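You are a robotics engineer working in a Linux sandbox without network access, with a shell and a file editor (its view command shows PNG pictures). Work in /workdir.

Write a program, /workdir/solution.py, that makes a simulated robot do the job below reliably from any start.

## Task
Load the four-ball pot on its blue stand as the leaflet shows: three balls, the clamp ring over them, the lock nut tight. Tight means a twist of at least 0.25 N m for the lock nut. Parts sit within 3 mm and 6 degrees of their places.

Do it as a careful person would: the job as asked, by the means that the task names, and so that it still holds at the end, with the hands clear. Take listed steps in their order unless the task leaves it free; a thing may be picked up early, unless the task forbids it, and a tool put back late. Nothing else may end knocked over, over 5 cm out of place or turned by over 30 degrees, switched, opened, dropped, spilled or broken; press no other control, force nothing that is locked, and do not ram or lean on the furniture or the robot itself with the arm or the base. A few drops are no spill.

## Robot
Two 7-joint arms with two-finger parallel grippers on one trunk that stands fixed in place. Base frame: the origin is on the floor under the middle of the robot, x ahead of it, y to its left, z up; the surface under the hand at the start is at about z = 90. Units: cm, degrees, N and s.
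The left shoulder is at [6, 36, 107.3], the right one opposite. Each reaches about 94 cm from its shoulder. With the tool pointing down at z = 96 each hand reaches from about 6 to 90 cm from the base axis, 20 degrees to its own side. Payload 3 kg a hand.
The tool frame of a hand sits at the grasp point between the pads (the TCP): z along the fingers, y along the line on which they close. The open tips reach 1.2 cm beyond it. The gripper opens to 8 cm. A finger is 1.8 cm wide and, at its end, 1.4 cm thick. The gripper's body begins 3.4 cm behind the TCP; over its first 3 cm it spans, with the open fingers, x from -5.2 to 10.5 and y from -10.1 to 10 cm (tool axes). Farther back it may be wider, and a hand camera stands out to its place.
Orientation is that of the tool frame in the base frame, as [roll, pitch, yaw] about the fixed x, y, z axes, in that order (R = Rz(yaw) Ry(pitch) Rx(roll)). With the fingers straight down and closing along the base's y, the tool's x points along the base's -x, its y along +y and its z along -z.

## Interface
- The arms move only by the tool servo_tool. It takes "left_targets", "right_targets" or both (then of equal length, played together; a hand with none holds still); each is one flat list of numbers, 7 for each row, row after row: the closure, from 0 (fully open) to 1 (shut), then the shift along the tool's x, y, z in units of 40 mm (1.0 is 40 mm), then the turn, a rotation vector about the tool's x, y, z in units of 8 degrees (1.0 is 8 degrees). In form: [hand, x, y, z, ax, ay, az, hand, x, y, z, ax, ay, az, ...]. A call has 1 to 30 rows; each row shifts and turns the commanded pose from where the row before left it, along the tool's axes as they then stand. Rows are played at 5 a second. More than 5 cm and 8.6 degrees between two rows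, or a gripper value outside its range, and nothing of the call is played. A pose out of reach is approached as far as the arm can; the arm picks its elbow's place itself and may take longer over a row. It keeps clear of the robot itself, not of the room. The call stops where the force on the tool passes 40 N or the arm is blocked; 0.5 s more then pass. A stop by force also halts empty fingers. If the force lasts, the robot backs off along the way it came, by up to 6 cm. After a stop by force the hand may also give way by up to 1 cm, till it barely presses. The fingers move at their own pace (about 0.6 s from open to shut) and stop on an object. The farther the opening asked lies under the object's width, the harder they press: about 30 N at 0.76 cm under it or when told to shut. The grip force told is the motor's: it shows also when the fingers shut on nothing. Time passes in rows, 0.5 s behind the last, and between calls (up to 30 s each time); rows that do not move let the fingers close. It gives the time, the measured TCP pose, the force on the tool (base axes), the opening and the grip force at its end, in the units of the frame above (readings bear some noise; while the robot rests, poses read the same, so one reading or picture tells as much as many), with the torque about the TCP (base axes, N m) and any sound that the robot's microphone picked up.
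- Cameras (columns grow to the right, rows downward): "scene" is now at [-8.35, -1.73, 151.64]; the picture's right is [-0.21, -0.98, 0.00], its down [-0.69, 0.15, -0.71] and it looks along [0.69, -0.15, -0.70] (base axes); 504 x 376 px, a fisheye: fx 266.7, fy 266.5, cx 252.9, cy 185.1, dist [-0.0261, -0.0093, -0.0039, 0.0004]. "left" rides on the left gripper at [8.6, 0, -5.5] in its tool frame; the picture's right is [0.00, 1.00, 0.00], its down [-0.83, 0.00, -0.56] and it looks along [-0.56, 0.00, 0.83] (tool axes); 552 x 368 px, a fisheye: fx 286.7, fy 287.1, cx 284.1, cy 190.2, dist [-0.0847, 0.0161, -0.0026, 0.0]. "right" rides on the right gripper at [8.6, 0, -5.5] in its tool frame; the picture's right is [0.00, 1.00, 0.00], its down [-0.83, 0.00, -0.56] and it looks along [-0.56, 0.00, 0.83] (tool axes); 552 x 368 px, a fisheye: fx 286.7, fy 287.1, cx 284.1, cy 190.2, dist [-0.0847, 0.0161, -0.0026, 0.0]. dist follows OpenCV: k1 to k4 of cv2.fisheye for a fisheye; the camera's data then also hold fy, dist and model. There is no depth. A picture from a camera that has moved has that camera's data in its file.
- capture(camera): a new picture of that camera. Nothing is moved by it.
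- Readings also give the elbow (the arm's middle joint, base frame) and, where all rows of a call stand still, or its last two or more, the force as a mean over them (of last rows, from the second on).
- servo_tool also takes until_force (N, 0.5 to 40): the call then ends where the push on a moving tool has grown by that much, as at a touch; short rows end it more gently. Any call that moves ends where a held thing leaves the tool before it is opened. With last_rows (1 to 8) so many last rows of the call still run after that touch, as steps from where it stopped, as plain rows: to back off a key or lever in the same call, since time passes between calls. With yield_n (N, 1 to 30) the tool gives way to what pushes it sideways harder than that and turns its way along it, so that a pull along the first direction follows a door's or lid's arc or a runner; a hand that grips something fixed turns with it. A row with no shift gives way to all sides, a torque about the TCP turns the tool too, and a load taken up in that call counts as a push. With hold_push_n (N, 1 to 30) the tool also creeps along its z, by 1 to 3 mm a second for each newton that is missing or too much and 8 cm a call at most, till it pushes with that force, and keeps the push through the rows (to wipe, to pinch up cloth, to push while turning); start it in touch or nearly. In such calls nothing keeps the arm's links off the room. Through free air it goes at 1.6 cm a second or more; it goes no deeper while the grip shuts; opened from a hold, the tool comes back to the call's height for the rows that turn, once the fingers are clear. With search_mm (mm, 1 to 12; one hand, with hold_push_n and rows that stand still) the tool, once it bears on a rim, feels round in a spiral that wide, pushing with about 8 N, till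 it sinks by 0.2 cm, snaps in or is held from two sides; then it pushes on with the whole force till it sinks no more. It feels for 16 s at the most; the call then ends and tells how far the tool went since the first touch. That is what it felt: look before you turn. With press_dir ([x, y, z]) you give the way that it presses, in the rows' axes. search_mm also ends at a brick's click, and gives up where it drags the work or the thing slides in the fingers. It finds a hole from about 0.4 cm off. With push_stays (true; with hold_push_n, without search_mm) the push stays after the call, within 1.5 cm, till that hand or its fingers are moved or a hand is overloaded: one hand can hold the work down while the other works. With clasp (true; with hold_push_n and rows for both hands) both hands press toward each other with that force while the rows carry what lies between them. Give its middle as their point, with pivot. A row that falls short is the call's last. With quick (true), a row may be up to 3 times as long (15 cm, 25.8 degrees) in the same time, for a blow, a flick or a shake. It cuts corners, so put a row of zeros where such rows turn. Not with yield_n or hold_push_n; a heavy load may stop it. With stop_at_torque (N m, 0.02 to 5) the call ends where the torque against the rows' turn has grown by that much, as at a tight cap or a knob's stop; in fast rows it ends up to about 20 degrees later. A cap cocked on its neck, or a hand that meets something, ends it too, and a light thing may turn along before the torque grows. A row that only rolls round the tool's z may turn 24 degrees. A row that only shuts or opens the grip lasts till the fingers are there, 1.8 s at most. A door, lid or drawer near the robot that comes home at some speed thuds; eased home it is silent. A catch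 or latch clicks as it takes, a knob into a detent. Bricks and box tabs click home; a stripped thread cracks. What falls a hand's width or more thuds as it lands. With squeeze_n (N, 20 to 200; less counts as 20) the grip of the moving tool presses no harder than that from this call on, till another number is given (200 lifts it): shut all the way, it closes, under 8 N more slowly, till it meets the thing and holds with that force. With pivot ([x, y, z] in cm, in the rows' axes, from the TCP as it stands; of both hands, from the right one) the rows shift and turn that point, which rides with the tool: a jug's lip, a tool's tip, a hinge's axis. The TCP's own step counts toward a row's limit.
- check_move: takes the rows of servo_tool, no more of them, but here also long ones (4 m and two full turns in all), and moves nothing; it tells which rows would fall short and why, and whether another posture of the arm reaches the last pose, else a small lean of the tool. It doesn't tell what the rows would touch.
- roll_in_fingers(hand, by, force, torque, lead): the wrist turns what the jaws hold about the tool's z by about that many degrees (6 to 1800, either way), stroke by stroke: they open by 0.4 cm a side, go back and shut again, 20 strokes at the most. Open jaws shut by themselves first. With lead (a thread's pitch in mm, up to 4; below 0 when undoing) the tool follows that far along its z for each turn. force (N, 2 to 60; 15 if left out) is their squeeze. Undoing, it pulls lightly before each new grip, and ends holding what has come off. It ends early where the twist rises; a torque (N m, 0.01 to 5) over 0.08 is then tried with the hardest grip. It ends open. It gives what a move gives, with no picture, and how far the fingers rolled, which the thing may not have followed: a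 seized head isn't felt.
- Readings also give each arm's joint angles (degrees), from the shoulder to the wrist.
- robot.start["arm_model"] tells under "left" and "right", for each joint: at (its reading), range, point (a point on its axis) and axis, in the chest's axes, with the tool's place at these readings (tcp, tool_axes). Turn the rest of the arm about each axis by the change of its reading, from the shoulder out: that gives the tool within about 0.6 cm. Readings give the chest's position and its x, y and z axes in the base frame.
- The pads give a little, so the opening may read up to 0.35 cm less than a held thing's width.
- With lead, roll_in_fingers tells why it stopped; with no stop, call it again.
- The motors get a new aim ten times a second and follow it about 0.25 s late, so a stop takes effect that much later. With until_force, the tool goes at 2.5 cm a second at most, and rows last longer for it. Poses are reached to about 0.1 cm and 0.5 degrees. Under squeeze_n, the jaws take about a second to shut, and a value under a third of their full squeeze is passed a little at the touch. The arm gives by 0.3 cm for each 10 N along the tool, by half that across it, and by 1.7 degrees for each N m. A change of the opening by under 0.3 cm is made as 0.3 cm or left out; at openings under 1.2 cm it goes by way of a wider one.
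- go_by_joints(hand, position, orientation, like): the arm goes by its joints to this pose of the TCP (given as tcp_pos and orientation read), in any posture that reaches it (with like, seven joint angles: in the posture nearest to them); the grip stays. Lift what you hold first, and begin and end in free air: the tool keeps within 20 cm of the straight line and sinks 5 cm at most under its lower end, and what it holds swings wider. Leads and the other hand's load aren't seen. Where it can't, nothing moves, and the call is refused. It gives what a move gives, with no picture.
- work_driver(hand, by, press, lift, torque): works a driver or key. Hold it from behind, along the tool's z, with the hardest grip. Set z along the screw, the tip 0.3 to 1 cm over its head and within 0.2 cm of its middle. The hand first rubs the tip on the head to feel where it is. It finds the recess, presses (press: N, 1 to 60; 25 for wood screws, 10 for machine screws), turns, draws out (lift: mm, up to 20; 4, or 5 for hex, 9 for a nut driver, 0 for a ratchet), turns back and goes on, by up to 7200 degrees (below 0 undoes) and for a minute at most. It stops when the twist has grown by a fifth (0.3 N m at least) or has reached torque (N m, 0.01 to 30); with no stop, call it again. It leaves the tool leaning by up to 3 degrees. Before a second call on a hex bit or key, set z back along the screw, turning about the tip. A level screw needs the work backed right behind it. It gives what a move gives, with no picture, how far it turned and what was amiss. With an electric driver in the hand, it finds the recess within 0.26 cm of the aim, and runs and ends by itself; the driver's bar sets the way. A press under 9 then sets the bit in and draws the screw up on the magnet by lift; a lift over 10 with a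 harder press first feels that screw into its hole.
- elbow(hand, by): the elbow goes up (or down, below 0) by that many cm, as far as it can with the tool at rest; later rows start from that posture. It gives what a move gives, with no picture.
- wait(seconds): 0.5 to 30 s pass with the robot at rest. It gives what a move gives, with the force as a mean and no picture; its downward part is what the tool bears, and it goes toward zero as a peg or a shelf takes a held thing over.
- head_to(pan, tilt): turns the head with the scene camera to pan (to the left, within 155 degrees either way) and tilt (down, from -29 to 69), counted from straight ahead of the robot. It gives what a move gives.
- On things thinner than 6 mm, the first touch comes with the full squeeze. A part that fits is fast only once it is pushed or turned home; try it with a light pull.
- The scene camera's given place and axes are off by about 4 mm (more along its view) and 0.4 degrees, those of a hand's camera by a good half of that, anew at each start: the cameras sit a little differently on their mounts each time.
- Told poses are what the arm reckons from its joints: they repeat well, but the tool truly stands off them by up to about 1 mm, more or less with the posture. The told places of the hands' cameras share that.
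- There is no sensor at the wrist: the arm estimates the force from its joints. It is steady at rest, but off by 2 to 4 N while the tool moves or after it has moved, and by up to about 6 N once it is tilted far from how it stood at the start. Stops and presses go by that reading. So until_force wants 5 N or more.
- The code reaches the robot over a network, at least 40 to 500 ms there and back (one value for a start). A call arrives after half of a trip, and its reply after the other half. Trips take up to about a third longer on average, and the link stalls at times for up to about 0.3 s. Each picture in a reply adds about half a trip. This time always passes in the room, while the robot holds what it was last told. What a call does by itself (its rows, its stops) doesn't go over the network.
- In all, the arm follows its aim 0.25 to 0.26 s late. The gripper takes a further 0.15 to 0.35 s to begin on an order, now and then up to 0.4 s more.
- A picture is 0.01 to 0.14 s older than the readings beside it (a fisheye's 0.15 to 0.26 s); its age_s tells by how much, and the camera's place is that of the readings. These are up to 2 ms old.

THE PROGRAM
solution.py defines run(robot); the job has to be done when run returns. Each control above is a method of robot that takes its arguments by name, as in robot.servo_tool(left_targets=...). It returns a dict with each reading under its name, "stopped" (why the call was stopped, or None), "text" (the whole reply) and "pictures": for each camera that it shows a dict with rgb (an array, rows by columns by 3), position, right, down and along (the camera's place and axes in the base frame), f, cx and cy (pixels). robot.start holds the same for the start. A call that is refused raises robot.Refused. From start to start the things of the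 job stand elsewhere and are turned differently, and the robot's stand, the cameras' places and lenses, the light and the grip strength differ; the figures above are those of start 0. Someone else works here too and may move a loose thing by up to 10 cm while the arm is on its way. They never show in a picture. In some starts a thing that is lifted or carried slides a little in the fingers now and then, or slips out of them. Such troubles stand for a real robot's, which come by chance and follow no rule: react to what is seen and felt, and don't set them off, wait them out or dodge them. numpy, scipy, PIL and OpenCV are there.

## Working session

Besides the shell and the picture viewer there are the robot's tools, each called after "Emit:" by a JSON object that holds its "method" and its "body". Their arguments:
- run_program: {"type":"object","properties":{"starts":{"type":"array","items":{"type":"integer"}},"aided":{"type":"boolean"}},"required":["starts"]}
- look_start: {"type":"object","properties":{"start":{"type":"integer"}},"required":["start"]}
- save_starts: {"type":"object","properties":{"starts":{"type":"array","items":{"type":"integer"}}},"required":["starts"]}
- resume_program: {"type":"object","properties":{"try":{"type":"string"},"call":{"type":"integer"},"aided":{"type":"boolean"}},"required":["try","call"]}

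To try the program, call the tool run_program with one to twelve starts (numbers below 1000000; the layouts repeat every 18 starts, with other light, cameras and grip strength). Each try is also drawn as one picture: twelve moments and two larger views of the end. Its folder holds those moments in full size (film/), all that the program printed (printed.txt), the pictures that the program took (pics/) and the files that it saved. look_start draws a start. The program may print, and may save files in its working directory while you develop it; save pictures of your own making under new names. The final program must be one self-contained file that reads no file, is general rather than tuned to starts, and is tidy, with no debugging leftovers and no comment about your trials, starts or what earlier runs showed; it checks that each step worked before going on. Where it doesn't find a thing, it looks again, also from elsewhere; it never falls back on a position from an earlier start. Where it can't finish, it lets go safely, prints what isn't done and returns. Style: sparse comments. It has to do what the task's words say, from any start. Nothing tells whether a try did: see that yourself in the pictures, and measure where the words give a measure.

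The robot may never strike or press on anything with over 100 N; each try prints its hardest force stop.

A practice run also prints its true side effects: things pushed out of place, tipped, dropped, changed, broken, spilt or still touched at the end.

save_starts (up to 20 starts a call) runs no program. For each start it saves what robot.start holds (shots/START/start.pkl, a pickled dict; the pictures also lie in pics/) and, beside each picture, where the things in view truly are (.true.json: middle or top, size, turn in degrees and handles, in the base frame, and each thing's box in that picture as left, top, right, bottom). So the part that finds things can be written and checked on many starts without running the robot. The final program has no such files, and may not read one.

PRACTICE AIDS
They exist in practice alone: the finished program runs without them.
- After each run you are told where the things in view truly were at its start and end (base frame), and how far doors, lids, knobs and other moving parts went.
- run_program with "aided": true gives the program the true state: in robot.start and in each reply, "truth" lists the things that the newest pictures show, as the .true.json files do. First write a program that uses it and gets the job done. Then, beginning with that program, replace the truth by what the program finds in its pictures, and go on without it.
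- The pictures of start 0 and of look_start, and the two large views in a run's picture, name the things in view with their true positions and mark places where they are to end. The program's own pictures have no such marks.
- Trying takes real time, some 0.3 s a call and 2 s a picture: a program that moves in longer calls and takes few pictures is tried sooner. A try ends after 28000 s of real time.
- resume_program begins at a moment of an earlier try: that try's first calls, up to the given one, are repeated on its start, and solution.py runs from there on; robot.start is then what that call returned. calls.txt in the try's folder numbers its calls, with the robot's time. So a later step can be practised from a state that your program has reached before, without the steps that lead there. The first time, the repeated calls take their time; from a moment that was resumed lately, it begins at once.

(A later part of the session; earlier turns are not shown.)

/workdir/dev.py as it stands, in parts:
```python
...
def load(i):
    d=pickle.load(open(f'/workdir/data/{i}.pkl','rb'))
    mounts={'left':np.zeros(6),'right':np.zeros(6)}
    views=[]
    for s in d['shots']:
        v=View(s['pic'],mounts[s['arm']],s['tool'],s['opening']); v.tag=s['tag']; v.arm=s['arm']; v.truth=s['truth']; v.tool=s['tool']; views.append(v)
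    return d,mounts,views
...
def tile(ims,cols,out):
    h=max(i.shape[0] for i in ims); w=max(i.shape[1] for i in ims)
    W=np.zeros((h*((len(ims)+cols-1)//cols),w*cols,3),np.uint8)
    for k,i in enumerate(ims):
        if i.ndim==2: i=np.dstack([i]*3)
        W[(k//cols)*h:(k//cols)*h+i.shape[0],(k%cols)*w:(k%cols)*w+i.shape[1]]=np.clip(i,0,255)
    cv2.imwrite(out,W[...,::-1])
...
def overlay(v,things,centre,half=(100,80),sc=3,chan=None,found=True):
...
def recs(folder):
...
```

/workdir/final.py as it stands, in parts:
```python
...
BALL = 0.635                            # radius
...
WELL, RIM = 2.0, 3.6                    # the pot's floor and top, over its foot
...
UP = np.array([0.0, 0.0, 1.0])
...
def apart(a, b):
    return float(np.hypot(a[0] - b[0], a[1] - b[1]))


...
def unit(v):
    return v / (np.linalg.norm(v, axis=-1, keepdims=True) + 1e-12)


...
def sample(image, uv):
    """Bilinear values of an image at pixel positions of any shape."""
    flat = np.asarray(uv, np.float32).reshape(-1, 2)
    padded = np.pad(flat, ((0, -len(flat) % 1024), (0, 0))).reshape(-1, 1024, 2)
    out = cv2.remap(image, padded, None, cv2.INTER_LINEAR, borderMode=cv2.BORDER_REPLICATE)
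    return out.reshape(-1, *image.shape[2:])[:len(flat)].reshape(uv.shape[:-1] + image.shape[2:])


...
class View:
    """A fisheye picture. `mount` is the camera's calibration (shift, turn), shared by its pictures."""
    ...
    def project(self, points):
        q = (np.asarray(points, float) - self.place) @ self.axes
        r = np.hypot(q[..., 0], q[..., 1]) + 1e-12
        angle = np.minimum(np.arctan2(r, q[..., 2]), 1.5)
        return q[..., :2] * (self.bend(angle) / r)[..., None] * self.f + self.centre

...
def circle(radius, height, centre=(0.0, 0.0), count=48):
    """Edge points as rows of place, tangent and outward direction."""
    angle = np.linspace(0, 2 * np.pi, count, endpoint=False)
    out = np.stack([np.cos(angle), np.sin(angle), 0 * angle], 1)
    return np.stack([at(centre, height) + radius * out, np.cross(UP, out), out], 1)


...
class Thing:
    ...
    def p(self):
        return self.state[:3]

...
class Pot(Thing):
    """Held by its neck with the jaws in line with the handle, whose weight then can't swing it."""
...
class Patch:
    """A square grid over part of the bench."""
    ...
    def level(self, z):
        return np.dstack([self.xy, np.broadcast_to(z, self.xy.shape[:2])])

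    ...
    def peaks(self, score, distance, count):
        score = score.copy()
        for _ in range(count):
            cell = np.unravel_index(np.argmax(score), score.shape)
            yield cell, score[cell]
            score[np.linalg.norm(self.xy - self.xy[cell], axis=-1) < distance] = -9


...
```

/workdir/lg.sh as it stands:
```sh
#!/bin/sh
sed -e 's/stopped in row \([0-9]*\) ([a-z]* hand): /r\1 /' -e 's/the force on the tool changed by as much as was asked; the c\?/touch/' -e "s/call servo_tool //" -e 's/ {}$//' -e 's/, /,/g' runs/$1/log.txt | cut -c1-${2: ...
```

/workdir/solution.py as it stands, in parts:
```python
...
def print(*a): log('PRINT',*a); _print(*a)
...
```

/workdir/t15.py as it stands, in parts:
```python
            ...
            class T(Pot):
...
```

Emit:
{"method": "run_program", "body": {"starts": [100,101,102,103,104,105,106,107,108,109,110,111], "aided": true}}

```text
start 100: the program ran to its end; ended at 432 s after 209 calls; force stops 0; side effects: none; picture: runs/028_start100/film.png
truly, at the start (base frame, cm): ball pot middle [45.1, -10.9, 91.8], turned -156.0 degrees; test ball middle [67.5, 13.5, 90.6], turned -58.0 degrees; test ball middle [47.0, 12.4, 90.6], turned -145.0 degrees; test ball middle [71.4, -2.0, 90.6], turned 36.0 degrees; clamp ring middle [42.1, 3.2, 91.0], turned 93.0 degrees; lock nut middle [70.2, 7.4, 91.0], turned -75.0 degrees; filter funnel middle [61.8, -39.5, 93.7], turned -90.0 degrees; yellow membrane cassette middle [52.6, -41.5, 90.5], turned -90.0 degrees; filter funnel middle [61.4, -47.0, 93.7], turned -90.0 degrees; ball rest middle [54.0, 23.0, 91.0], turned -90.0 degrees; blue membrane cassette middle [52.0, -48.0, 90.5], turned -90.0 degrees; filter funnel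 middle [61.0, -54.5, 93.7], turned -90.0 degrees; red membrane cassette middle [53.2, -54.5, 90.5], turned -90.0 degrees
truly, at the end (base frame, cm): ball pot middle [60.0, -0.9, 93.0], turned -91.0 degrees; test ball middle [60.4, 3.3, 93.8], turned -18.0 degrees; test ball middle [59.3, 3.9, 93.8], turned -125.0 degrees; clamp ring middle [60.1, 3.9, 94.7], turned 89.0 degrees; lock nut middle [60.1, 4.0, 95.2], turned -91.0 degrees; blue membrane cassette middle [52.0, -48.0, 90.5], turned -90.0 degrees; yellow membrane cassette middle [52.6, -41.5, 90.5], turned -90.0 degrees; red membrane cassette middle [53.2, -54.5, 90.5], turned -90.0 degrees; filter funnel middle [61.4, -47.0, 93.7], turned -90.0 degrees; filter funnel middle [61.8, -39.5, 93.7], turned -90.0 degrees; filter funnel middle [61.0, -54.5, 93.7], turned -90.0 degrees; ball rest middle [54.0, 23.0, 91.0], turned -90.0 degrees; computer mouse middle [38.0, 72.8, 91.9], turned -95.0 degrees
The lock nut bears 0.59 N m.
Done.

start 101: the program ran to its end; ended at 546 s after 267 calls; force stops 0; side effects: none; picture: runs/028_start101/film.png
truly, at the start (base frame, cm): ball pot middle [53.7, -19.2, 91.8], turned -62.0 degrees; test ball middle [67.0, 26.5, 90.6], turned -55.0 degrees; test ball middle [73.1, 3.8, 90.6], turned 97.0 degrees; test ball middle [55.8, 15.4, 90.6], turned -46.0 degrees; clamp ring middle [71.0, 13.0, 91.0], turned 111.0 degrees; lock nut middle [44.9, 0.5, 91.0], turned -41.0 degrees; filter funnel middle [61.8, -39.5, 93.7], turned -90.0 degrees; filter funnel middle [61.4, -47.0, 93.7], turned -90.0 degrees; yellow membrane cassette middle [52.6, -41.5, 90.5], turned -90.0 degrees; blue membrane cassette middle [52.0, -48.0, 90.5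], turned -90.0 degrees; filter funnel middle [61.0, -54.5, 93.7], turned -90.0 degrees; ball rest middle [54.0, 23.0, 91.0], turned -90.0 degrees; red membrane cassette middle [53.2, -54.5, 90.5], turned -90.0 degrees; four-ball pot leaflet middle [90.9, 0.3, 103.3], turned -100.0 degrees
truly, at the end (base frame, cm): ball pot middle [60.0, -0.9, 93.0], turned -91.0 degrees; test ball middle [59.6, 3.4, 93.8], turned -24.0 degrees; clamp ring middle [60.1, 3.9, 94.7], turned 111.0 degrees; lock nut middle [60.1, 4.0, 95.2], turned -57.0 degrees; blue membrane cassette middle [52.0, -48.0, 90.5], turned -90.0 degrees; yellow membrane cassette middle [52.6, -41.5, 90.5], turned -90.0 degrees; red membrane cassette middle [53.2, -54.5, 90.5], turned -90.0 degrees; filter funnel middle [61.4, -47.0, 93.7], turned -90.0 degrees; filter funnel middle [61.8, -39.5, 93.7], turned -90.0 degrees; filter funnel middle [61.0, -54.5, 93.7], turned -90.0 degrees; ball rest middle [54.0, 23.0, 91.0], turned -90.0 degrees; computer mouse middle [38.0, 72.8, 91.9], turned -95.0 degrees
While seating the pot: the pot is no longer where it was seen.
The lock nut bears 0.57 N m.
Done.

start 102: the program ran to its end; ended at 529 s after 257 calls; force stops 0; side effects: none; picture: runs/028_start102/film.png
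truly, at the start (base frame, cm): ball pot middle [48.0, -15.6, 91.8], turned -27.0 degrees; test ball middle [60.0, 32.8, 90.6], turned -107.0 degrees; test ball middle [78.6, 4.1, 90.6], turned -133.0 degrees; test ball middle [68.4, -4.2, 91.8], turned -79.0 degrees; clamp ring middle [74.6, -7.9, 91.0], turned -39.0 degrees; lock nut middle [71.4, -20.7, 91.0], turned 174.0 degrees; ball rest middle [59.0, 23.0, 91.0], turned -90.0 degrees; filter funnel middle [66.8, -39.5, 93.7], turned -90.0 degrees; yellow membrane cassette middle [57.6, -41.5, 90.5], turned -90.0 degrees; filter funnel middle [66.4, -47.0, 93.7], turned -90.0 degrees; blue membrane cassette middle [57.0, -48.0, 90.5], turned -90.0 degrees; filter funnel middle [66.0, -54.5, 93.7], turned -90.0 degrees; red membrane cassette middle [58.2, -54.5, 90.5], turned -90.0 degrees; four-ball pot leaflet middle [94.0, -4.1, 103.3], turned -88.0 degrees
truly, at the end (base frame, cm): ball pot middle [65.0, -0.9, 93.0], turned -91.0 degrees; test ball middle [64.6, 3.4, 93.8], turned -157.0 degrees; clamp ring middle [65.1, 4.0, 94.7], turned -41.0 degrees; lock nut middle [65.1, 4.0, 95.2], turned 157.0 degrees; blue membrane cassette middle [57.0, -48.0, 90.5], turned -90.0 degrees; yellow membrane cassette middle [57.6, -41.5, 90.5], turned -90.0 degrees; red membrane cassette middle [58.2, -54.5, 90.5], turned -90.0 degrees; filter funnel middle [66.4, -47.0, 93.7], turned -90.0 degrees; filter funnel middle [66.8, -39.5, 93.7], turned -90.0 degrees; filter funnel middle [66.0, -54.5, 93.7], turned -90.0 degrees; computer mouse middle [43.0, 72.8, 91.9], turned -95.0 degrees; ball rest middle [59.0, 23.0, 91.0], turned -90.0 degrees
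While setting the lock nut on: the lock nut is no longer where it was seen.
The lock nut bears 0.61 N m.
Done.

start 103: the program ran to its end; ended at 716 s after 286 calls; force stops 0; side effects: none; picture: runs/028_start103/film.png
truly, at the start (base frame, cm): ball pot middle [70.7, -27.2, 91.8], turned 3.0 degrees; test ball middle [54.4, 17.6, 90.6], turned -49.0 degrees; test ball middle [69.0, -4.4, 91.8], turned 171.0 degrees; test ball middle [68.8, -7.9, 91.8], turned 63.0 degrees; clamp ring middle [74.9, 26.3, 91.0], turned 8.0 degrees; lock nut middle [55.8, -9.8, 91.0], turned 119.0 degrees; ball rest middle [64.0, 13.0, 91.0], turned -90.0 degrees
truly, at the end (base frame, cm): ball pot middle [70.0, -10.9, 93.0], turned -91.0 degrees; clamp ring middle [70.1, -6.1, 94.7], turned 5.0 degrees; lock nut middle [70.1, -6.0, 95.2], turned 106.0 degrees; computer mouse middle [48.0, 62.8, 91.9], turned -95.0 degrees; yellow membrane cassette middle [62.6, -51.5, 90.5], turned -90.0 degrees; blue membrane cassette middle [62.0, -58.0, 90.5], turned -90.0 degrees; filter funnel middle [71.8, -49.5, 93.7], turned -90.0 degrees; red membrane cassette middle [63.2, -64.5, 90.5], turned -90.0 degrees; filter funnel middle [71.4, -57.0, 93.7], turned -90.0 degrees
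While loading the balls: the ball isn't seen in the pot.
The lock nut bears 0.51 N m.
Done.

start 104: the program ran to its end; ended at 474 s after 210 calls; force stops 0; side effects: none; picture: runs/028_start104/film.png
truly, at the start (base frame, cm): ball pot middle [52.2, -35.2, 91.8], turned -95.0 degrees; test ball middle [49.3, -0.3, 90.6], turned -80.0 degrees; test ball middle [60.3, 28.6, 90.6], turned -179.0 degrees; test ball middle [46.6, -11.8, 90.6], turned -50.0 degrees; clamp ring middle [51.2, 1.6, 91.0], turned -94.0 degrees; lock nut middle [67.1, -18.3, 91.0], turned 14.0 degrees; ball rest middle [54.0, 18.0, 91.0], turned -90.0 degrees; filter funnel middle [61.8, -44.5, 93.7], turned -90.0 degrees; yellow membrane cassette middle [52.6, -46.5, 90.5], turned -90.0 degrees; filter funnel middle [61.4, -52.0, 93.7], turned -90.0 degrees; four-ball pot leaflet middle [90.9, -8.0, 103.3], turned -76.0 degrees; blue membrane cassette middle [52.0, -53.0, 90.5], turned -90.0 degrees
truly, at the end (base frame, cm): ball pot middle [60.0, -5.8, 93.0], turned -91.0 degrees; clamp ring middle [60.1, -0.9, 94.7], turned -95.0 degrees; lock nut middle [60.1, -1.0, 95.2], turned 0.0 degrees; yellow membrane cassette middle [52.6, -46.5, 90.5], turned -90.0 degrees; blue membrane cassette middle [52.0, -53.0, 90.5], turned -90.0 degrees; filter funnel middle [61.8, -44.5, 93.7], turned -90.0 degrees; filter funnel middle [61.4, -52.0, 93.7], turned -90.0 degrees; red membrane cassette middle [53.2, -59.5, 90.5], turned -90.0 degrees; computer mouse middle [38.0, 67.8, 91.9], turned -95.0 degrees; filter funnel middle [61.0, -59.5, 93.7], turned -90.0 degrees; ball rest middle [54.0, 18.0, 91.0], turned -90.0 degrees
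The lock nut bears 0.51 N m.
Done.

start 105: the program ran to its end; ended at 510 s after 210 calls; force stops 0; side effects: none; picture: runs/028_start105/film.png
truly, at the start (base frame, cm): ball pot middle [42.2, -1.2, 91.8], turned 22.0 degrees; test ball middle [68.2, 9.2, 90.6], turned -131.0 degrees; test ball middle [65.8, 3.7, 90.6], turned -141.0 degrees; test ball middle [62.5, -14.1, 90.6], turned -148.0 degrees; clamp ring middle [64.5, 16.0, 91.0], turned -166.0 degrees; lock nut middle [46.3, -14.6, 91.0], turned 18.0 degrees; ball rest middle [54.0, 18.0, 91.0], turned -90.0 degrees; four-ball pot leaflet middle [86.5, 0.9, 103.3], turned -95.0 degrees; filter funnel middle [61.8, -44.5, 93.7], turned -90.0 degrees; yellow membrane cassette middle [52.6, -46.5, 90.5], turned -90.0 degrees; filter funnel middle [61.4, -52.0, 93.7], turned -90.0 degrees
truly, at the end (base frame, cm): ball pot middle [60.0, -5.9, 93.0], turned -91.0 degrees; clamp ring middle [60.0, -1.1, 94.7], turned -168.0 degrees; lock nut middle [60.1, -1.1, 95.2], turned 3.0 degrees; yellow membrane cassette middle [52.6, -46.5, 90.5], turned -90.0 degrees; blue membrane cassette middle [52.0, -53.0, 90.5], turned -90.0 degrees; filter funnel middle [61.8, -44.5, 93.7], turned -90.0 degrees; filter funnel middle [61.4, -52.0, 93.7], turned -90.0 degrees; red membrane cassette middle [53.2, -59.5, 90.5], turned -90.0 degrees; computer mouse middle [38.0, 67.8, 91.9], turned -95.0 degrees; filter funnel middle [61.0, -59.5, 93.7], turned -90.0 degrees; ball rest middle [54.0, 18.0, 91.0], turned -90.0 degrees
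The lock nut bears 0.54 N m.
Done.

start 106: the program ran to its end; ended at 495 s after 209 calls; force stops 0; side effects: none; picture: runs/028_start106/film.png
truly, at the start (base frame, cm): ball pot middle [63.5, -33.3, 91.8], turned 1.0 degrees; test ball middle [52.6, -10.5, 90.6], turned 126.0 degrees; test ball middle [53.6, -7.0, 90.6], turned 84.0 degrees; test ball middle [72.7, 1.8, 90.6], turned -155.0 degrees; clamp ring middle [64.1, -22.4, 91.0], turned 31.0 degrees; lock nut middle [74.2, -19.9, 91.0], turned 143.0 degrees; ball rest middle [59.0, 13.0, 91.0], turned -90.0 degrees; filter funnel middle [66.8, -49.5, 93.7], turned -90.0 degrees; yellow membrane cassette middle [57.6, -51.5, 90.5], turned -90.0 degrees; filter funnel middle [66.4, -57.0, 93.7], turned -90.0 degrees; blue membrane cassette middle [57.0, -58.0, 90.5], turned -90.0 degrees; red membrane cassette middle [58.2, -64.5, 90.5], turned -90.0 degrees; filter funnel middle [66.0, -64.5, 93.7], turned -90.0 degrees
truly, at the end (base frame, cm): ball pot middle [65.0, -10.9, 93.0], turned -91.0 degrees; test ball middle [64.4, -5.8, 93.8], turned 159.0 degrees; test ball middle [65.6, -5.6, 93.8], turned 108.0 degrees; test ball middle [65.2, -6.8, 93.8], turned -174.0 degrees; clamp ring middle [65.1, -6.0, 94.7], turned 31.0 degrees; lock nut middle [65.1, -6.0, 95.2], turned 121.0 degrees; computer mouse middle [43.0, 62.8, 91.9], turned -95.0 degrees; yellow membrane cassette middle [57.6, -51.5, 90.5], turned -90.0 degrees; blue membrane cassette middle [57.0, -58.0, 90.5], turned -90.0 degrees; filter funnel middle [66.8, -49.5, 93.7], turned -90.0 degrees; filter funnel middle [66.4, -57.0, 93.7], turned -90.0 degrees; red membrane cassette middle [58.2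, -64.5, 90.5], turned -90.0 degrees; filter funnel middle [66.0, -64.5, 93.7], turned -90.0 degrees
The lock nut bears 0.53 N m.
Done.

start 107: the program ran to its end; ended at 453 s after 210 calls; force stops 0; side effects: none; picture: runs/028_start107/film.png
truly, at the start (base frame, cm): ball pot middle [46.6, -16.0, 91.8], turned 168.0 degrees; test ball middle [74.0, 22.8, 90.6], turned 131.0 degrees; test ball middle [57.8, -10.0, 90.6], turned -163.0 degrees; test ball middle [68.7, 20.8, 90.6], turned 2.0 degrees; clamp ring middle [76.9, 24.3, 91.0], turned -94.0 degrees; lock nut middle [54.4, 9.8, 91.0], turned -28.0 degrees; ball rest middle [59.0, 23.0, 91.0], turned -90.0 degrees; filter funnel middle [66.8, -39.5, 93.7], turned -90.0 degrees; yellow membrane cassette middle [57.6, -41.5, 90.5], turned -90.0 degrees; filter funnel middle [66.4, -47.0, 93.7], turned -90.0 degrees; blue membrane cassette middle [57.0, -48.0, 90.5], turned -90.0 degrees; filter funnel middle [66.0, -54.5, 93.7], turned -90.0 degrees; red membrane cassette middle [58.2, -54.5, 90.5], turned -90.0 degrees; four-ball pot leaflet middle [89.9, -5.7, 103.3], turned -102.0 degrees
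truly, at the end (base frame, cm): ball pot middle [65.0, -0.9, 93.0], turned -91.0 degrees; test ball middle [64.7, 3.4, 93.8], turned -18.0 degrees; clamp ring middle [65.1, 4.0, 94.7], turned -95.0 degrees; lock nut middle [65.1, 4.0, 95.2], turned -46.0 degrees; blue membrane cassette middle [57.0, -48.0, 90.5], turned -90.0 degrees; yellow membrane cassette middle [57.6, -41.5, 90.5], turned -90.0 degrees; red membrane cassette middle [58.2, -54.5, 90.5], turned -90.0 degrees; filter funnel middle [66.4, -47.0, 93.7], turned -90.0 degrees; filter funnel middle [66.8, -39.5, 93.7], turned -90.0 degrees; filter funnel middle [66.0, -54.5, 93.7], turned -90.0 degrees; computer mouse middle [43.0, 72.8, 91.9], turned -95.0 degrees; ball rest middle [59.0, 23.0, 91.0], turned -90.0 degrees
The lock nut bears 0.51 N m.
Done.

start 108: the program ran to its end; ended at 561 s after 369 calls; force stops 0; side effects: none; picture: runs/028_start108/film.png
truly, at the start (base frame, cm): ball pot middle [54.4, -27.5, 91.8], turned -13.0 degrees; test ball middle [77.6, 9.0, 90.6], turned 80.0 degrees; test ball middle [73.1, 0.7, 90.6], turned 94.0 degrees; test ball middle [50.0, -17.4, 90.6], turned -1.0 degrees; clamp ring middle [65.9, 12.8, 91.0], turned 10.0 degrees; lock nut middle [50.7, -8.0, 91.0], turned 78.0 degrees; ball rest middle [59.0, 13.0, 91.0], turned -90.0 degrees; filter funnel middle [66.8, -49.5, 93.7], turned -90.0 degrees; yellow membrane cassette middle [57.6, -51.5, 90.5], turned -90.0 degrees; filter funnel middle [66.4, -57.0, 93.7], turned -90.0 degrees
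truly, at the end (base frame, cm): ball pot middle [65.0, -10.8, 93.0], turned -90.0 degrees; test ball middle [63.8, -6.0, 94.8], turned 128.0 degrees; clamp ring middle [65.9, 12.8, 91.0], turned 10.0 degrees; lock nut middle [50.7, -8.0, 91.0], turned 78.0 degrees; computer mouse middle [43.0, 62.8, 91.9], turned -95.0 degrees; yellow membrane cassette middle [57.6, -51.5, 90.5], turned -90.0 degrees; blue membrane cassette middle [57.0, -58.0, 90.5], turned -90.0 degrees; filter funnel middle [66.8, -49.5, 93.7], turned -90.0 degrees; filter funnel middle [66.4, -57.0, 93.7], turned -90.0 degrees; red membrane cassette middle [58.2, -64.5, 90.5], turned -90.0 degrees; filter funnel middle [66.0, -64.5, 93.7], turned -90.0 degrees
While loading the balls: the ball isn't seen in the pot.
While loading the balls: no ball lies where one was seen.
While loading the balls: no ball is found that can be taken.
While loading the balls: no ball is found that can be taken.
While loading the balls: no ball lies where one was seen.
While loading the balls: no ball is found that can be taken.
Not done: loading the balls, fitting the clamp ring, setting the lock nut on, tightening the lock nut

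start 109: the program ran to its end; ended at 424 s after 215 calls; force stops 0; side effects: none; picture: runs/028_start109/film.png
truly, at the start (base frame, cm): ball pot middle [63.0, -8.0, 91.8], turned 134.0 degrees; test ball middle [63.2, 38.4, 90.6], turned -127.0 degrees; test ball middle [65.7, 27.8, 90.6], turned 37.0 degrees; test ball middle [49.8, 1.4, 90.6], turned -173.0 degrees; clamp ring middle [74.9, 12.9, 91.0], turned -88.0 degrees; lock nut middle [57.1, 5.4, 91.0], turned 175.0 degrees; ball rest middle [59.0, 28.0, 91.0], turned -90.0 degrees; filter funnel middle [66.8, -34.5, 93.7], turned -90.0 degrees; yellow membrane cassette middle [57.6, -36.5, 90.5], turned -90.0 degrees; filter funnel middle [66.4, -42.0, 93.7], turned -90.0 degrees; blue membrane cassette middle [57.0, -43.0, 90.5], turned -90.0 degrees; filter funnel middle [66.0, -49.5, 93.7], turned -90.0 degrees; red membrane cassette middle [58.2, -49.5, 90.5], turned -90.0 degrees; four-ball pot leaflet middle [92.7, 3.4, 103.3], turned -87.0 degrees
truly, at the end (base frame, cm): ball pot middle [65.0, 4.1, 93.0], turned -91.0 degrees; test ball middle [65.4, 8.3, 93.8], turned -79.0 degrees; test ball middle [64.4, 9.0, 93.8], turned -144.0 degrees; clamp ring middle [65.1, 9.0, 94.7], turned -91.0 degrees; lock nut middle [65.1, 9.0, 95.2], turned 159.0 degrees; blue membrane cassette middle [57.0, -43.0, 90.5], turned -90.0 degrees; red membrane cassette middle [58.2, -49.5, 90.5], turned -90.0 degrees; yellow membrane cassette middle [57.6, -36.5, 90.5], turned -90.0 degrees; filter funnel middle [66.4, -42.0, 93.7], turned -90.0 degrees; filter funnel middle [66.0, -49.5, 93.7], turned -90.0 degrees; ball rest middle [59.0, 28.0, 91.0], turned -90.0 degrees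; filter funnel middle [66.8, -34.5, 93.7], turned -90.0 degrees; computer mouse middle [43.0, 77.8, 91.9], turned -95.0 degrees
The lock nut bears 0.56 N m.
Done.

start 110: the program ran to its end; ended at 654 s after 338 calls; force stops 0; side effects: none; picture: runs/028_start110/film.png
truly, at the start (base frame, cm): ball pot middle [56.6, -15.8, 91.8], turned -64.0 degrees; test ball middle [71.9, 1.6, 90.6], turned -86.0 degrees; test ball middle [80.0, 7.3, 90.6], turned -90.0 degrees; test ball middle [49.6, 34.5, 90.6], turned -43.0 degrees; clamp ring middle [53.3, 7.7, 91.0], turned -133.0 degrees; lock nut middle [67.1, 21.6, 91.0], turned -161.0 degrees; ball rest middle [59.0, 28.0, 91.0], turned -90.0 degrees; filter funnel middle [66.8, -34.5, 93.7], turned -90.0 degrees; yellow membrane cassette middle [57.6, -36.5, 90.5], turned -90.0 degrees; filter funnel middle [66.4, -42.0, 93.7], turned -90.0 degrees; blue membrane cassette middle [57.0, -43.0, 90.5], turned -90.0 degrees; four-ball pot leaflet middle [94.8, 16.9, 103.3], turned -92.0 degrees; filter funnel middle [66.0, -49.5, 93.7], turned -90.0 degrees; red membrane cassette middle [58.2, -49.5, 90.5], turned -90.0 degrees
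truly, at the end (base frame, cm): ball pot middle [65.0, 4.1, 93.0], turned -91.0 degrees; test ball middle [64.5, 8.4, 93.8], turned -48.0 degrees; clamp ring middle [65.1, 9.0, 94.7], turned -130.0 degrees; lock nut middle [65.1, 8.9, 95.2], turned -180.0 degrees; blue membrane cassette middle [57.0, -43.0, 90.5], turned -90.0 degrees; red membrane cassette middle [58.2, -49.5, 90.5], turned -90.0 degrees; yellow membrane cassette middle [57.6, -36.5, 90.5], turned -90.0 degrees; filter funnel middle [66.4, -42.0, 93.7], turned -90.0 degrees; filter funnel middle [66.0, -49.5, 93.7], turned -90.0 degrees; ball rest middle [59.0, 28.0, 91.0], turned -90.0 degrees; filter funnel middle [66.8, -34.5, 93.7], turned -90.0 degrees; computer mouse middle [43.0, 77.8, 91.9], turned -95.0 degrees
While fitting the clamp ring: the clamp ring has slipped out of the fingers.
While fitting the clamp ring: the clamp ring has slipped out of the fingers.
The lock nut bears 0.61 N m.
Done.

start 111: the program ran to its end; ended at 479 s after 211 calls; force stops 0; side effects: none; picture: runs/028_start111/film.png
truly, at the start (base frame, cm): ball pot middle [74.5, -36.5, 91.8], turned -33.0 degrees; test ball middle [50.5, 5.4, 90.6], turned 103.0 degrees; test ball middle [68.0, 15.1, 90.6], turned 110.0 degrees; test ball middle [72.0, -11.5, 90.6], turned -48.0 degrees; clamp ring middle [57.4, 26.7, 91.0], turned 32.0 degrees; lock nut middle [70.9, -23.9, 91.0], turned -68.0 degrees; ball rest middle [59.0, 13.0, 91.0], turned -90.0 degrees; four-ball pot leaflet middle [92.7, -4.4, 103.3], turned -98.0 degrees
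truly, at the end (base frame, cm): ball pot middle [65.0, -10.8, 93.0], turned -91.0 degrees; clamp ring middle [65.0, -6.0, 94.7], turned 27.0 degrees; lock nut middle [65.1, -6.0, 95.2], turned -88.0 degrees; computer mouse middle [43.0, 62.8, 91.9], turned -95.0 degrees; yellow membrane cassette middle [57.6, -51.5, 90.5], turned -90.0 degrees; blue membrane cassette middle [57.0, -58.0, 90.5], turned -90.0 degrees; filter funnel middle [66.8, -49.5, 93.7], turned -90.0 degrees; red membrane cassette middle [58.2, -64.5, 90.5], turned -90.0 degrees; filter funnel middle [66.4, -57.0, 93.7], turned -90.0 degrees; filter funnel middle [66.0, -64.5, 93.7], turned -90.0 degrees
The lock nut bears 0.67 N m.
Done.
```

```bash
cd /workdir && for s in 103 108; do echo == $s; ./lg.sh 028_start$s 260 | grep -E "ball|PRINT|seen pot" | grep -v survey | cut -c1-200 | head -42; done; cat dev.py | head -70
```

```text
== 103
[42 94s] confirm ball [69.0,-4.25,91.2,0.0] -> [69.02,-4.39,91.2,0.0] sup 0.0 TRUE [69.0,-4.4,91.8] yaw 171.0 tilt 0 z [91.2,92.5]
[47 107s] took ball right [68.99,-4.39,93.08] yaw 30.3 lean [-0.05,0.09] op 1.1 offset [-0.03,0.0,1.24]
[49 115s] let go ball [54.14,2.0,89.97,0.0,0.0,0.0] yaw 30.2
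[56 128s] confirm ball [68.75,-7.75,91.2,0.0] -> [68.77,-7.89,91.2,0.0] sup 0.0 TRUE [68.8,-7.9,91.8] yaw 63.0 tilt 3 z [91.2,92.5]
[61 143s] took ball right [68.76,-7.91,93.07] yaw 29.8 lean [0.27,-0.07] op 1.1 offset [-0.01,0.0,1.24]
[63 152s] let go ball [52.05,-20.04,89.96,0.0,0.0,0.0] yaw 29.8
[96 215s] seen pot d [-0.04,0.1,0.22] [-89.44,0.88,-1.0] sup 0.55 TRUE-own [-0.03,0.02,-0.15] yaw -90.0 tilt 0
[101 226s] confirm ball [54.5,17.5,90.0,0.0] -> [54.52,17.6,90.0,0.0] sup 0.0 TRUE [54.4,17.6,90.6] yaw -49.0 tilt 0 z [90.0,91.3]
[106 237s] took ball right [54.49,17.55,91.52] yaw 44.9 lean [-0.14,0.0] op 1.12 offset [-0.06,-0.0,0.88]
[108 245s] let go ball [69.48,-6.02,94.7,0.0,0.0,0.0] yaw 44.9
[117 261s] seen pot d [-0.07,0.12,0.22] [-89.34,0.96,-0.22] sup 0.56 TRUE-own [-0.02,-0.0,-0.14] yaw -90.0 tilt 0
[117 261s] balls in [([-0.75,0.16],0.016),([0.23,-0.47],0.007),([0.3,0.65],0.001)]
[117 261s] PRINT While loading the balls: the ball isn't seen in the pot.
[126 281s] seen pot d [-0.07,0.11,0.2] [-89.3,1.02,0.12] sup 0.6 TRUE-own [-0.02,0.01,-0.11] yaw -90.0 tilt 0
[126 281s] balls in [([-0.61,-0.12],0.034),([0.3,0.51],0.005),([-1.1,0.93],-0.0)]
[151 330s] confirm ball [52.25,-20.25,90.0,0.0] -> [52.27,-20.07,90.0,0.0] sup 0.0 TRUE [52.1,-20.0,90.6] yaw 64.0 tilt 9 z [89.9,91.4]
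[156 343s] took ball right [52.24,-20.05,91.46] yaw 14.9 lean [-0.26,-0.17] op 1.12 offset [-0.02,-0.0,0.83]
[158 351s] let go ball [70.67,-5.71,94.84,0.0,0.0,0.0] yaw 15.0
[167 366s] seen pot d [-0.08,0.1,0.21] [-89.33,0.94,-0.12] sup 0.6 TRUE-own [-0.01,0.01,-0.13] yaw -90.0 tilt 0
[167 366s] balls in [([0.72,0.37],0.061),([-0.33,-0.33],0.04),([-0.33,0.79],0.035)]
[172 377s] confirm ball [54.25,2.0,90.0,0.0] -> [54.19,1.94,90.0,0.0] sup 0.0 TRUE [54.1,2.0,90.6] yaw 170.0 tilt 2 z [90.0,91.3]
[177 390s] took ball right [54.2,1.93,91.49] yaw 30.1 lean [0.16,0.32] op 1.12 offset [0.0,0.0,0.86]
[179 396s] let go ball [69.44,-5.9,94.76,0.0,0.0,0.0] yaw 30.1
[188 412s] seen pot d [-0.08,0.11,0.22] [-89.37,0.84,-0.16] sup 0.6 TRUE-own [-0.01,0.01,-0.14] yaw -90.0 tilt 0
[188 412s] balls in [([0.86,0.23],0.077),([-0.33,0.23],0.077),([0.23,-0.75],0.048)]
[203 449s] seen pot d [-0.01,0.07,0.01] [-89.8,-0.06,-0.05] sup 0.83 TRUE-own [-0.1,-0.05,-0.01] yaw -90.0 tilt 0
[203 449s] balls in [([-0.4,0.37],0.13),([0.86,0.23],0.112),([0.09,-0.82],0.112)]
[284 710s] PRINT The lock nut bears 0.51 N m.
[286 716s] PRINT Done.
== 108
[68 110s] seen pot d [-0.02,0.12,0.14] [-89.19,0.42,-0.19] sup 0.51 TRUE-own [-0.08,0.02,-0.1] yaw -90.0 tilt 0
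[73 118s] confirm ball [50.25,-17.5,90.0,0.0] -> [50.03,-17.4,90.0,0.0] sup 0.0 TRUE [50.0,-17.4,90.6] yaw -1.0 tilt 0 z [90.0,91.3]
[78 125s] took ball right [50.06,-17.4,91.48] yaw 30.0 lean [-0.09,-0.05] op 1.13 offset [0.03,0.0,0.84]
[80 131s] let go ball [64.48,-5.99,94.75,0.0,0.0,0.0] yaw 29.9
[89 143s] seen pot d [0.02,0.11,-0.19] [-89.53,0.21,-0.34] sup 0.55 TRUE-own [-0.01,0.03,0.21] yaw -90.0 tilt 0
[89 143s] balls in [([-0.47,0.09],0.084),([0.37,-0.89],0.001),([-1.1,-1.1],-0.0)]
[94 152s] confirm ball [73.0,0.75,90.0,0.0] -> [72.94,0.53,90.0,0.0] sup 0.0 TRUE [73.1,0.7,90.6] yaw 94.0 tilt 0 z [90.0,91.3]
[99 161s] took ball right [72.84,0.57,91.54] yaw -0.01 lean [-0.2,-8.2] op 1.13 offset [0.03,-0.0,0.91]
[101 165s] let go ball [65.48,-6.14,94.59,0.0,0.0,0.0] yaw 0.2
[110 176s] seen pot d [0.04,0.07,-0.05] [-89.7,0.48,-0.29] sup 0.61 TRUE-own [0.0,0.05,0.09] yaw -90.0 tilt 0
[110 176s] balls in [([-0.47,0.02],0.139),([0.72,-0.05],0.122),([0.16,0.93],0.019)]
[116 188s] confirm ball [77.5,9.0,90.0,0.0] -> [77.6,8.86,90.0,0.0] sup 0.0 TRUE [77.6,9.0,90.6] yaw 80.0 tilt 0 z [90.0,91.3]
[121 196s] took ball left [77.51,8.94,91.49] yaw -30.0 lean [-3.85,-6.67] op 1.13 offset [-0.0,0.0,0.86]
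[123 202s] let go ball [64.35,-5.92,94.73,0.0,0.0,0.0] yaw -30.0
[132 213s] seen pot d [0.06,-0.05,-0.14] [-90.23,-0.41,0.07] sup 0.72 TRUE-own [-0.09,0.05,0.1] yaw -90.0 tilt 0
[132 213s] balls in [([0.86,0.02],0.126),([-0.4,0.3],0.06),([-0.19,-0.96],0.011)]
[132 213s] PRINT While loading the balls: the ball isn't seen in the pot.
[141 229s] seen pot d [0.02,0.04,0.03] [-89.8,0.16,0.3] sup 0.68 TRUE-own [-0.0,0.12,-0.01] yaw -90.0 tilt 0
[141 229s] balls in [([0.93,0.09],0.153),([-0.33,0.3],0.063),([0.02,-1.03],0.006)]
[166 266s] confirm ball [70.0,-15.5,90.0,0.0] -> [70.0,-15.5,90.0,0.0] sup 0.0 TRUE [65.9,-5.9,93.8] yaw 87.0 tilt 23 z [92.9,94.7]
[166 266s] PRINT While loading the balls: no ball lies where one was seen.
[175 282s] seen pot d [0.03,0.04,0.09] [-89.76,0.28,-0.02] sup 0.63 TRUE-own [-0.03,0.05,-0.07] yaw -90.0 tilt 0
[175 282s] balls in [([0.86,0.16],0.112),([-0.47,0.58],0.049),([-0.12,-1.03],0.011)]
[215 335s] PRINT While loading the balls: no ball is found that can be taken.
[224 352s] seen pot d [0.0,0.04,0.1] [-89.44,1.09,-0.31] sup 0.62 TRUE-own [-0.08,0.03,-0.01] yaw -90.0 tilt 0
[224 352s] balls in [([0.93,0.23],0.109),([-0.26,0.3],0.071),([0.02,-0.89],0.01)]
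[264 405s] PRINT While loading the balls: no ball is found that can be taken.
[273 423s] seen pot d [-0.03,0.04,0.11] [-89.51,1.02,0.47] sup 0.56 TRUE-own [-0.07,-0.04,-0.02] yaw -90.0 tilt 0
[273 423s] balls in [([0.86,0.23],0.125),([-0.33,0.3],0.042),([-0.19,-0.89],0.007)]
[318 488s] confirm ball [56.75,6.75,90.0,0.0] -> [56.75,6.75,90.0,0.0] sup 0.0 TRUE [63.8,-6.0,94.8] yaw 128.0 tilt 79 z [93.8,95.7]
[318 488s] PRINT While loading the balls: no ball lies where one was seen.
[327 503s] seen pot d [0.07,0.06,-0.06] [-89.6,0.51,-0.79] sup 0.65 TRUE-own [-0.15,0.07,0.1] yaw -90.0 tilt 0
[327 503s] balls in [([1.0,0.16],0.162),([-0.33,0.3],0.083),([0.16,-1.03],0.007)]
[367 554s] PRINT While loading the balls: no ball is found that can be taken.
[369 561s] PRINT Not done: loading the balls,fitting the clamp ring,setting the lock nut on,tightening the lock nut
import pickle, glob, os, sys, time
_src=''.join(open(f).read() for f in sorted(glob.glob('/workdir/src/[a-z]_*.py')))
open('/workdir/lib.py','w').write(_src)
sys.path.insert(0,'/workdir')
from lib import *
def load(i):
    d=pickle.load(open(f'/workdir/data/{i}.pkl','rb'))
    mounts={'left':np.zeros(6),'right':np.zeros(6)}
    views=[]
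    for s in d['shots']:
        v=View(s['pic'],mounts[s['arm']],s['tool'],s['opening']); v.tag=s['tag']; v.arm=s['arm']; v.truth=s['truth']; v.tool=s['tool']; views.append(v)
    return d,mounts,views
def truth(views,name):
    out=[]
    for v in views:
        for t in v.truth:
            if t['name']==name and not any(apart(t['centre'],o['centre'])<.3 for o in out): out.append(t)
    return out
def tile(ims,cols,out):
    h=max(i.shape[0] for i in ims); w=max(i.shape[1] for i in ims)
    W=np.zeros((h*((len(ims)+cols-1)//cols),w*cols,3),np.uint8)
    for k,i in enumerate(ims):
        if i.ndim==2: i=np.dstack([i]*3)
        W[(k//cols)*h:(k//cols)*h+i.shape[0],(k%cols)*w:(k%cols)*w+i.shape[1]]=np.clip(i,0,255)
    cv2.imwrite(out,W[...,::-1])
def loadcal(i):
    d,m,V=load(i); st,mm=pickle.load(open(f'/workdir/data/cal{i}.pkl','rb'))
    for k in m: m[k][:]=mm[k]
    return d,m,V,Stand(st[:3],st[3])
def overlay(v,things,centre,half=(100,80),sc=3,chan=None,found=True):
    c=v.project(np.array(centre,float)).round().astype(int); c=np.clip(c,-150,700)
    src=v.rgb if chan is None else np.dstack([np.clip(chan(v),0,255)]*3).astype(np.uint8)
    im=cv2.copyMakeBorder(src,600,600,600,600,0)[c[1]+600-half[1]:c[1]+600+half[1],c[0]+600-half[0]:c[0]+600+half[0]]
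    im=cv2.resize(im,None,fx=sc,fy=sc,interpolation=cv2.INTER_CUBIC)
    def px(u): return tuple(int(a) for a in np.round((u-c+half+.5)*sc-.5))
    for t in things:
        m=edge_marks(t,v,2)
        for r in m:
            cv2.circle(im,px(v.project(t.to_base(r[:3]))),1,(255,0,0),-1)
            if found and r[7]>.5: im[np.clip(px(r[5:7])[1],0,im.shape[0]-1),np.clip(px(r[5:7])[0],0,im.shape[1]-1)]=(0,255,0)
    return im
CLS={'ball pot':'Pot','clamp ring':'Ring','lock nut':'Nut','test ball':'Ball'}
def thing_of(t):
    c=np.array(t['centre'],float); c[2]=t['foot_top_z'][0]
    if t['name']=='test ball': c[2]=round((t['centre'][2]-.6)*5)/5
    if t['name']=='ball pot': c[:2]-=4.85*heading(t['yaw'])
    return globals()[CLS[t['name']]](c,t['yaw'] if t['name']=='ball pot' else 0)
def closeups(V,name):
    out=[]
    for v in V:
        if v.tag.endswith(name):
            ts=[t for t in v.truth if t['name']==name]
            if ts: out.append((v,thing_of(min(ts,key=lambda t:np.linalg.norm(v.project(thing_of(t).p)-v.centre)))))
    return out
def known_of(i): return [globals()[n](s[:3],s[3]) for n,s in pickle.load(open(f'/workdir/data/known{i}.pkl','rb'))]
def recs(folder):
    R=pickle.load(open(f'/workdir/runs/{folder}/rec.pkl','rb'))
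    for r in R:
        vs=[]
        for s in r['views']:
            v=View(s['pic'],s['mount'],s['tool'],s['opening']); v.truth=s['truth']; v.arm=s['arm']; v.n=s['n']; v.tool=s['tool']; v.opening=s['opening']; vs.append(v)
        r['V']=vs
        if 'state' in r: r['thing']=globals()[r.get('kind','Pot')](r['state'][:3],r['state'][3],r['state'][4:])
    return R
```

```bash
cd /workdir && cat > t31.py <<'EOF'
from dev import *
ims=[]
for f,ks in (('028_start103',(0,2,3)),('028_start108',(1,2))):
    R=[r for r in recs(f) if r['tag']=='balls']
    for k in ks:
        r=R[k]; pot=r['thing']
        print(f,k,pot.p.round(2),[(np.round(np.array(t['centre'])-pot.p,2).tolist()) for t in r['V'][1].truth if t['name']=='test ball' and apart(t['centre'],pot.p)<3])
        for v in r['V']:
            ims.append(overlay(v,[],pot.p+3*UP,(40,34),4))
tile(ims,3,'o.png')
EOF
python3 t31.py; cat t26.py
```

```text
028_start103 0 [70.02 -5.87 91.2 ] [[-0.62, -0.23, 2.6]]
028_start103 2 [70.01 -5.88 91.2 ] [[-0.51, -0.32, 2.6], [0.69, 0.28, 2.6]]
028_start103 3 [70.01 -5.88 91.2 ] [[-0.01, -0.82, 2.6], [-0.51, 0.38, 2.6], [0.79, 0.18, 2.6]]
028_start108 1 [64.94 -6.02 91.2 ] [[0.76, -0.08, 2.6], [-0.44, 0.12, 2.6]]
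028_start108 2 [65.08 -5.93 91.2 ] [[-1.28, -0.07, 3.6], [0.82, 0.03, 2.6], [-0.48, 0.23, 2.6]]
from dev import *
W=pickle.load(open('data/wells.pkl','rb'))
T=[];F=[]
for f,k,st,vs in W:
    V=[View(s['pic'],s['mount'],s['tool'],s['opening']) for s in vs]
    o=balls_in(Pot(st[:3],st[3]),V); T+=[v for _,v in o[:k]]; F+=[v for _,v in o[k:]]
print(np.sort(T)[:8].round(3),np.median(T),np.sort(F)[::-1][:8].round(3),len(W))
for i in range(18):
    d=pickle.load(open(f'data/{i}.pkl','rb')); T=[]
    for s in d['shots']:
        for t in s['truth']:
            if t['name'] in('test ball','ball pot','clamp ring','lock nut','ball rest') and not any(o['name']==t['name'] and apart(o['centre'],t['centre'])<.5 for o in T): T.append(t)
    st,_=pickle.load(open(f'data/cal{i}.pkl','rb'))
    print(i,st[:2].round(0),' '.join('%s(%d,%d)'%(t['name'].split()[-1][0:2],*t['centre'][:2]) for t in sorted(T,key=lambda t:t['name'])))
```

View /workdir/o.png

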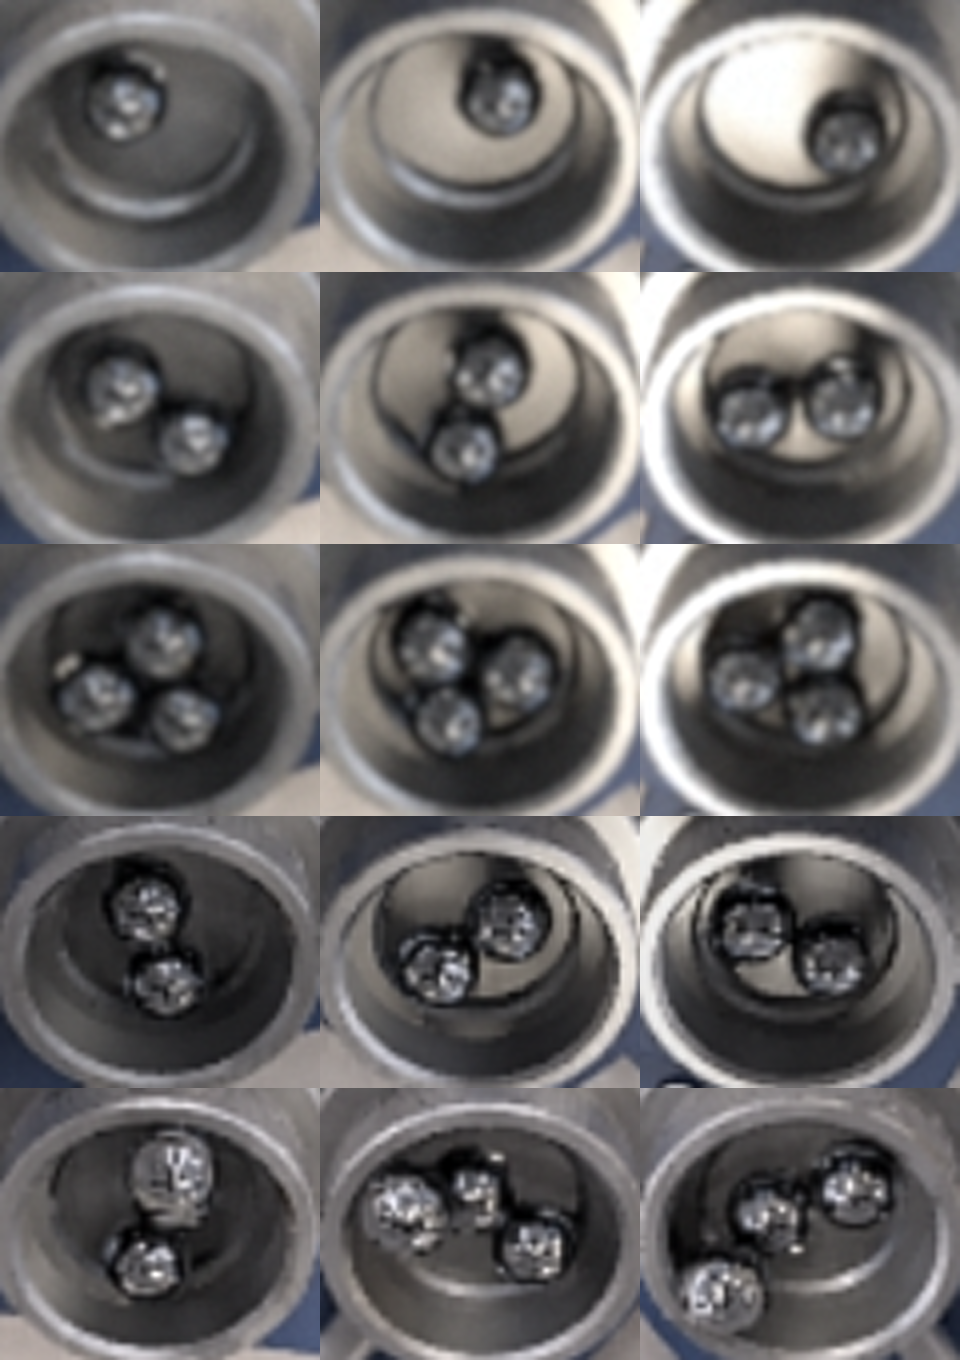

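```bash
cd /workdir && cat > t32.py <<'EOF'
from dev import *
out=[]
for f in sorted(glob.glob('runs/02[0478]_*')):
    R=pickle.load(open(f+'/rec.pkl','rb'))
    prev=None
    for r in R:
        if r['tag']=='balls':
            st=r['state']; T=[]
            for s in r['views']:
                for t in s['truth'] or []:
                    if t['name']=='test ball' and apart(t['centre'],st)<1.6 and not any(np.linalg.norm(np.array(t['centre'])-o)<.4 for o in T): T.append(np.array(t['centre']))
            out.append((f[5:],st,prev['state'] if prev else st,T,[{k:s[k] for k in('pic','mount','tool','opening')} for s in r['views']]))
        prev=r
pickle.dump(out,open('data/wells2.pkl','wb'))
print(len(out),np.bincount([len(o[3]) for o in out]))
for o in out:
    if o[0].startswith('028'): print(o[0],np.round([t-o[1][:3] for t in o[3]],1).tolist()) if len(o[3])==2 else 0
EOF
python3 t32.py
```

```text
147 [ 8 44 37 58]
028_start100 [[-0.8, -0.1, 2.6], [0.5, 0.1, 2.6]]
028_start101 [[-0.5, 0.1, 2.6], [0.9, 0.1, 2.6]]
028_start102 [[-0.6, -0.0, 2.6], [0.6, -0.4, 2.6]]
028_start103 [[-0.5, -0.3, 2.6], [0.7, 0.3, 2.6]]
028_start104 [[0.7, 0.1, 2.6], [-0.6, -0.1, 2.6]]
028_start105 [[-0.7, -0.2, 2.6], [0.5, -0.8, 2.6]]
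028_start106 [[-0.8, 0.4, 2.6], [0.4, 0.7, 2.6]]
028_start107 [[0.4, -0.2, 2.6], [-0.8, -0.6, 2.6]]
028_start108 [[0.8, -0.1, 2.6], [-0.4, 0.1, 2.6]]
028_start109 [[0.7, 0.2, 2.6], [-0.6, -0.4, 2.6]]
028_start110 [[0.6, 0.2, 2.6], [-0.7, 0.0, 2.6]]
028_start111 [[-0.8, 0.1, 2.6], [0.5, -0.0, 2.6]]
```

```bash
cd /workdir && cat > t33.py <<'EOF'
from dev import *
W=pickle.load(open('data/wells2.pkl','rb'))
D=[(f,st,seen,T,[View(s['pic'],s['mount'],s['tool'],s['opening']) for s in vs]) for f,st,seen,T,vs in W]
def ballness(view,centres,pot,pct=10,inner=(3,8),outer=(8,11)):
    across = unit(np.cross(view.place - pot.p, [1.0, 0.3, 0.0]))
    rays = circle(1.0, 0.0, count=16)[:, 0, :2] @ [across, unit(np.cross(view.place - pot.p, across))]
    f=lambda ks:[sample(view.shade, view.project(centres[:, :, None] + 0.06 * k * rays)) for k in range(*ks)]
    return np.percentile(np.max(f(inner), 0) - np.min(f(outer), 0), pct, axis=-1)
def count(pot,views,dz,mf,z=0,R=1.05,**k):
    patch = Patch(pot.p - 1.5, pot.p + 1.51, 0.07)
    centres = patch.level(pot.p[2] + WELL + BALL+dz+z)
    score=np.mean([ndimage.maximum_filter(ballness(v,centres,pot,**k),mf) for v in views],0)
    score *= np.linalg.norm(patch.xy - pot.p[:2], axis=-1) < R
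    return [(patch.xy[cell], value) for cell, value in patch.peaks(score, 1.05, 3)]
if __name__=='__main__':
  for name,useseen,mf,k in (('old',0,1,{}),('seen',1,1,{}),('mf3',0,3,{}),('seen mf3',1,3,{}),('seen mf5',1,5,{}),('mf5',0,5,{}),('seen mf3 p0',1,3,dict(pct=0)),('seen mf3 p20',1,3,dict(pct=20)),('seen mf3 o7',1,3,dict(inner=(2,7),outer=(8,12)))):
    Tt=[];F=[]
    for f,st,seen,T,V in D:
        if any(t[2]>94.2 for t in T): continue
        pot=Pot(st[:3],st[3]); dz=0
        if useseen: pot=Pot(seen[:3],seen[3])
        o=count(pot,V,0,mf,**k); n=len(T)
        Tt+=[(round(float(v),3),f[2:]) for _,v in o[:n]]; F+=[(round(float(v),3),f[2:]) for _,v in o[n:]]
    print(name,[a for a,b in sorted(Tt)[:6]],np.median([t[0] for t in Tt]),[a for a,b in sorted(F)[::-1][:6]],sorted(Tt)[0][1],sorted(F)[-1][1])
EOF
time python3 t33.py
```

```text
bash:  5892 Killed                     python3 t33.py

real	6m5.847s
user	0m12.926s
sys	1m59.077s
```

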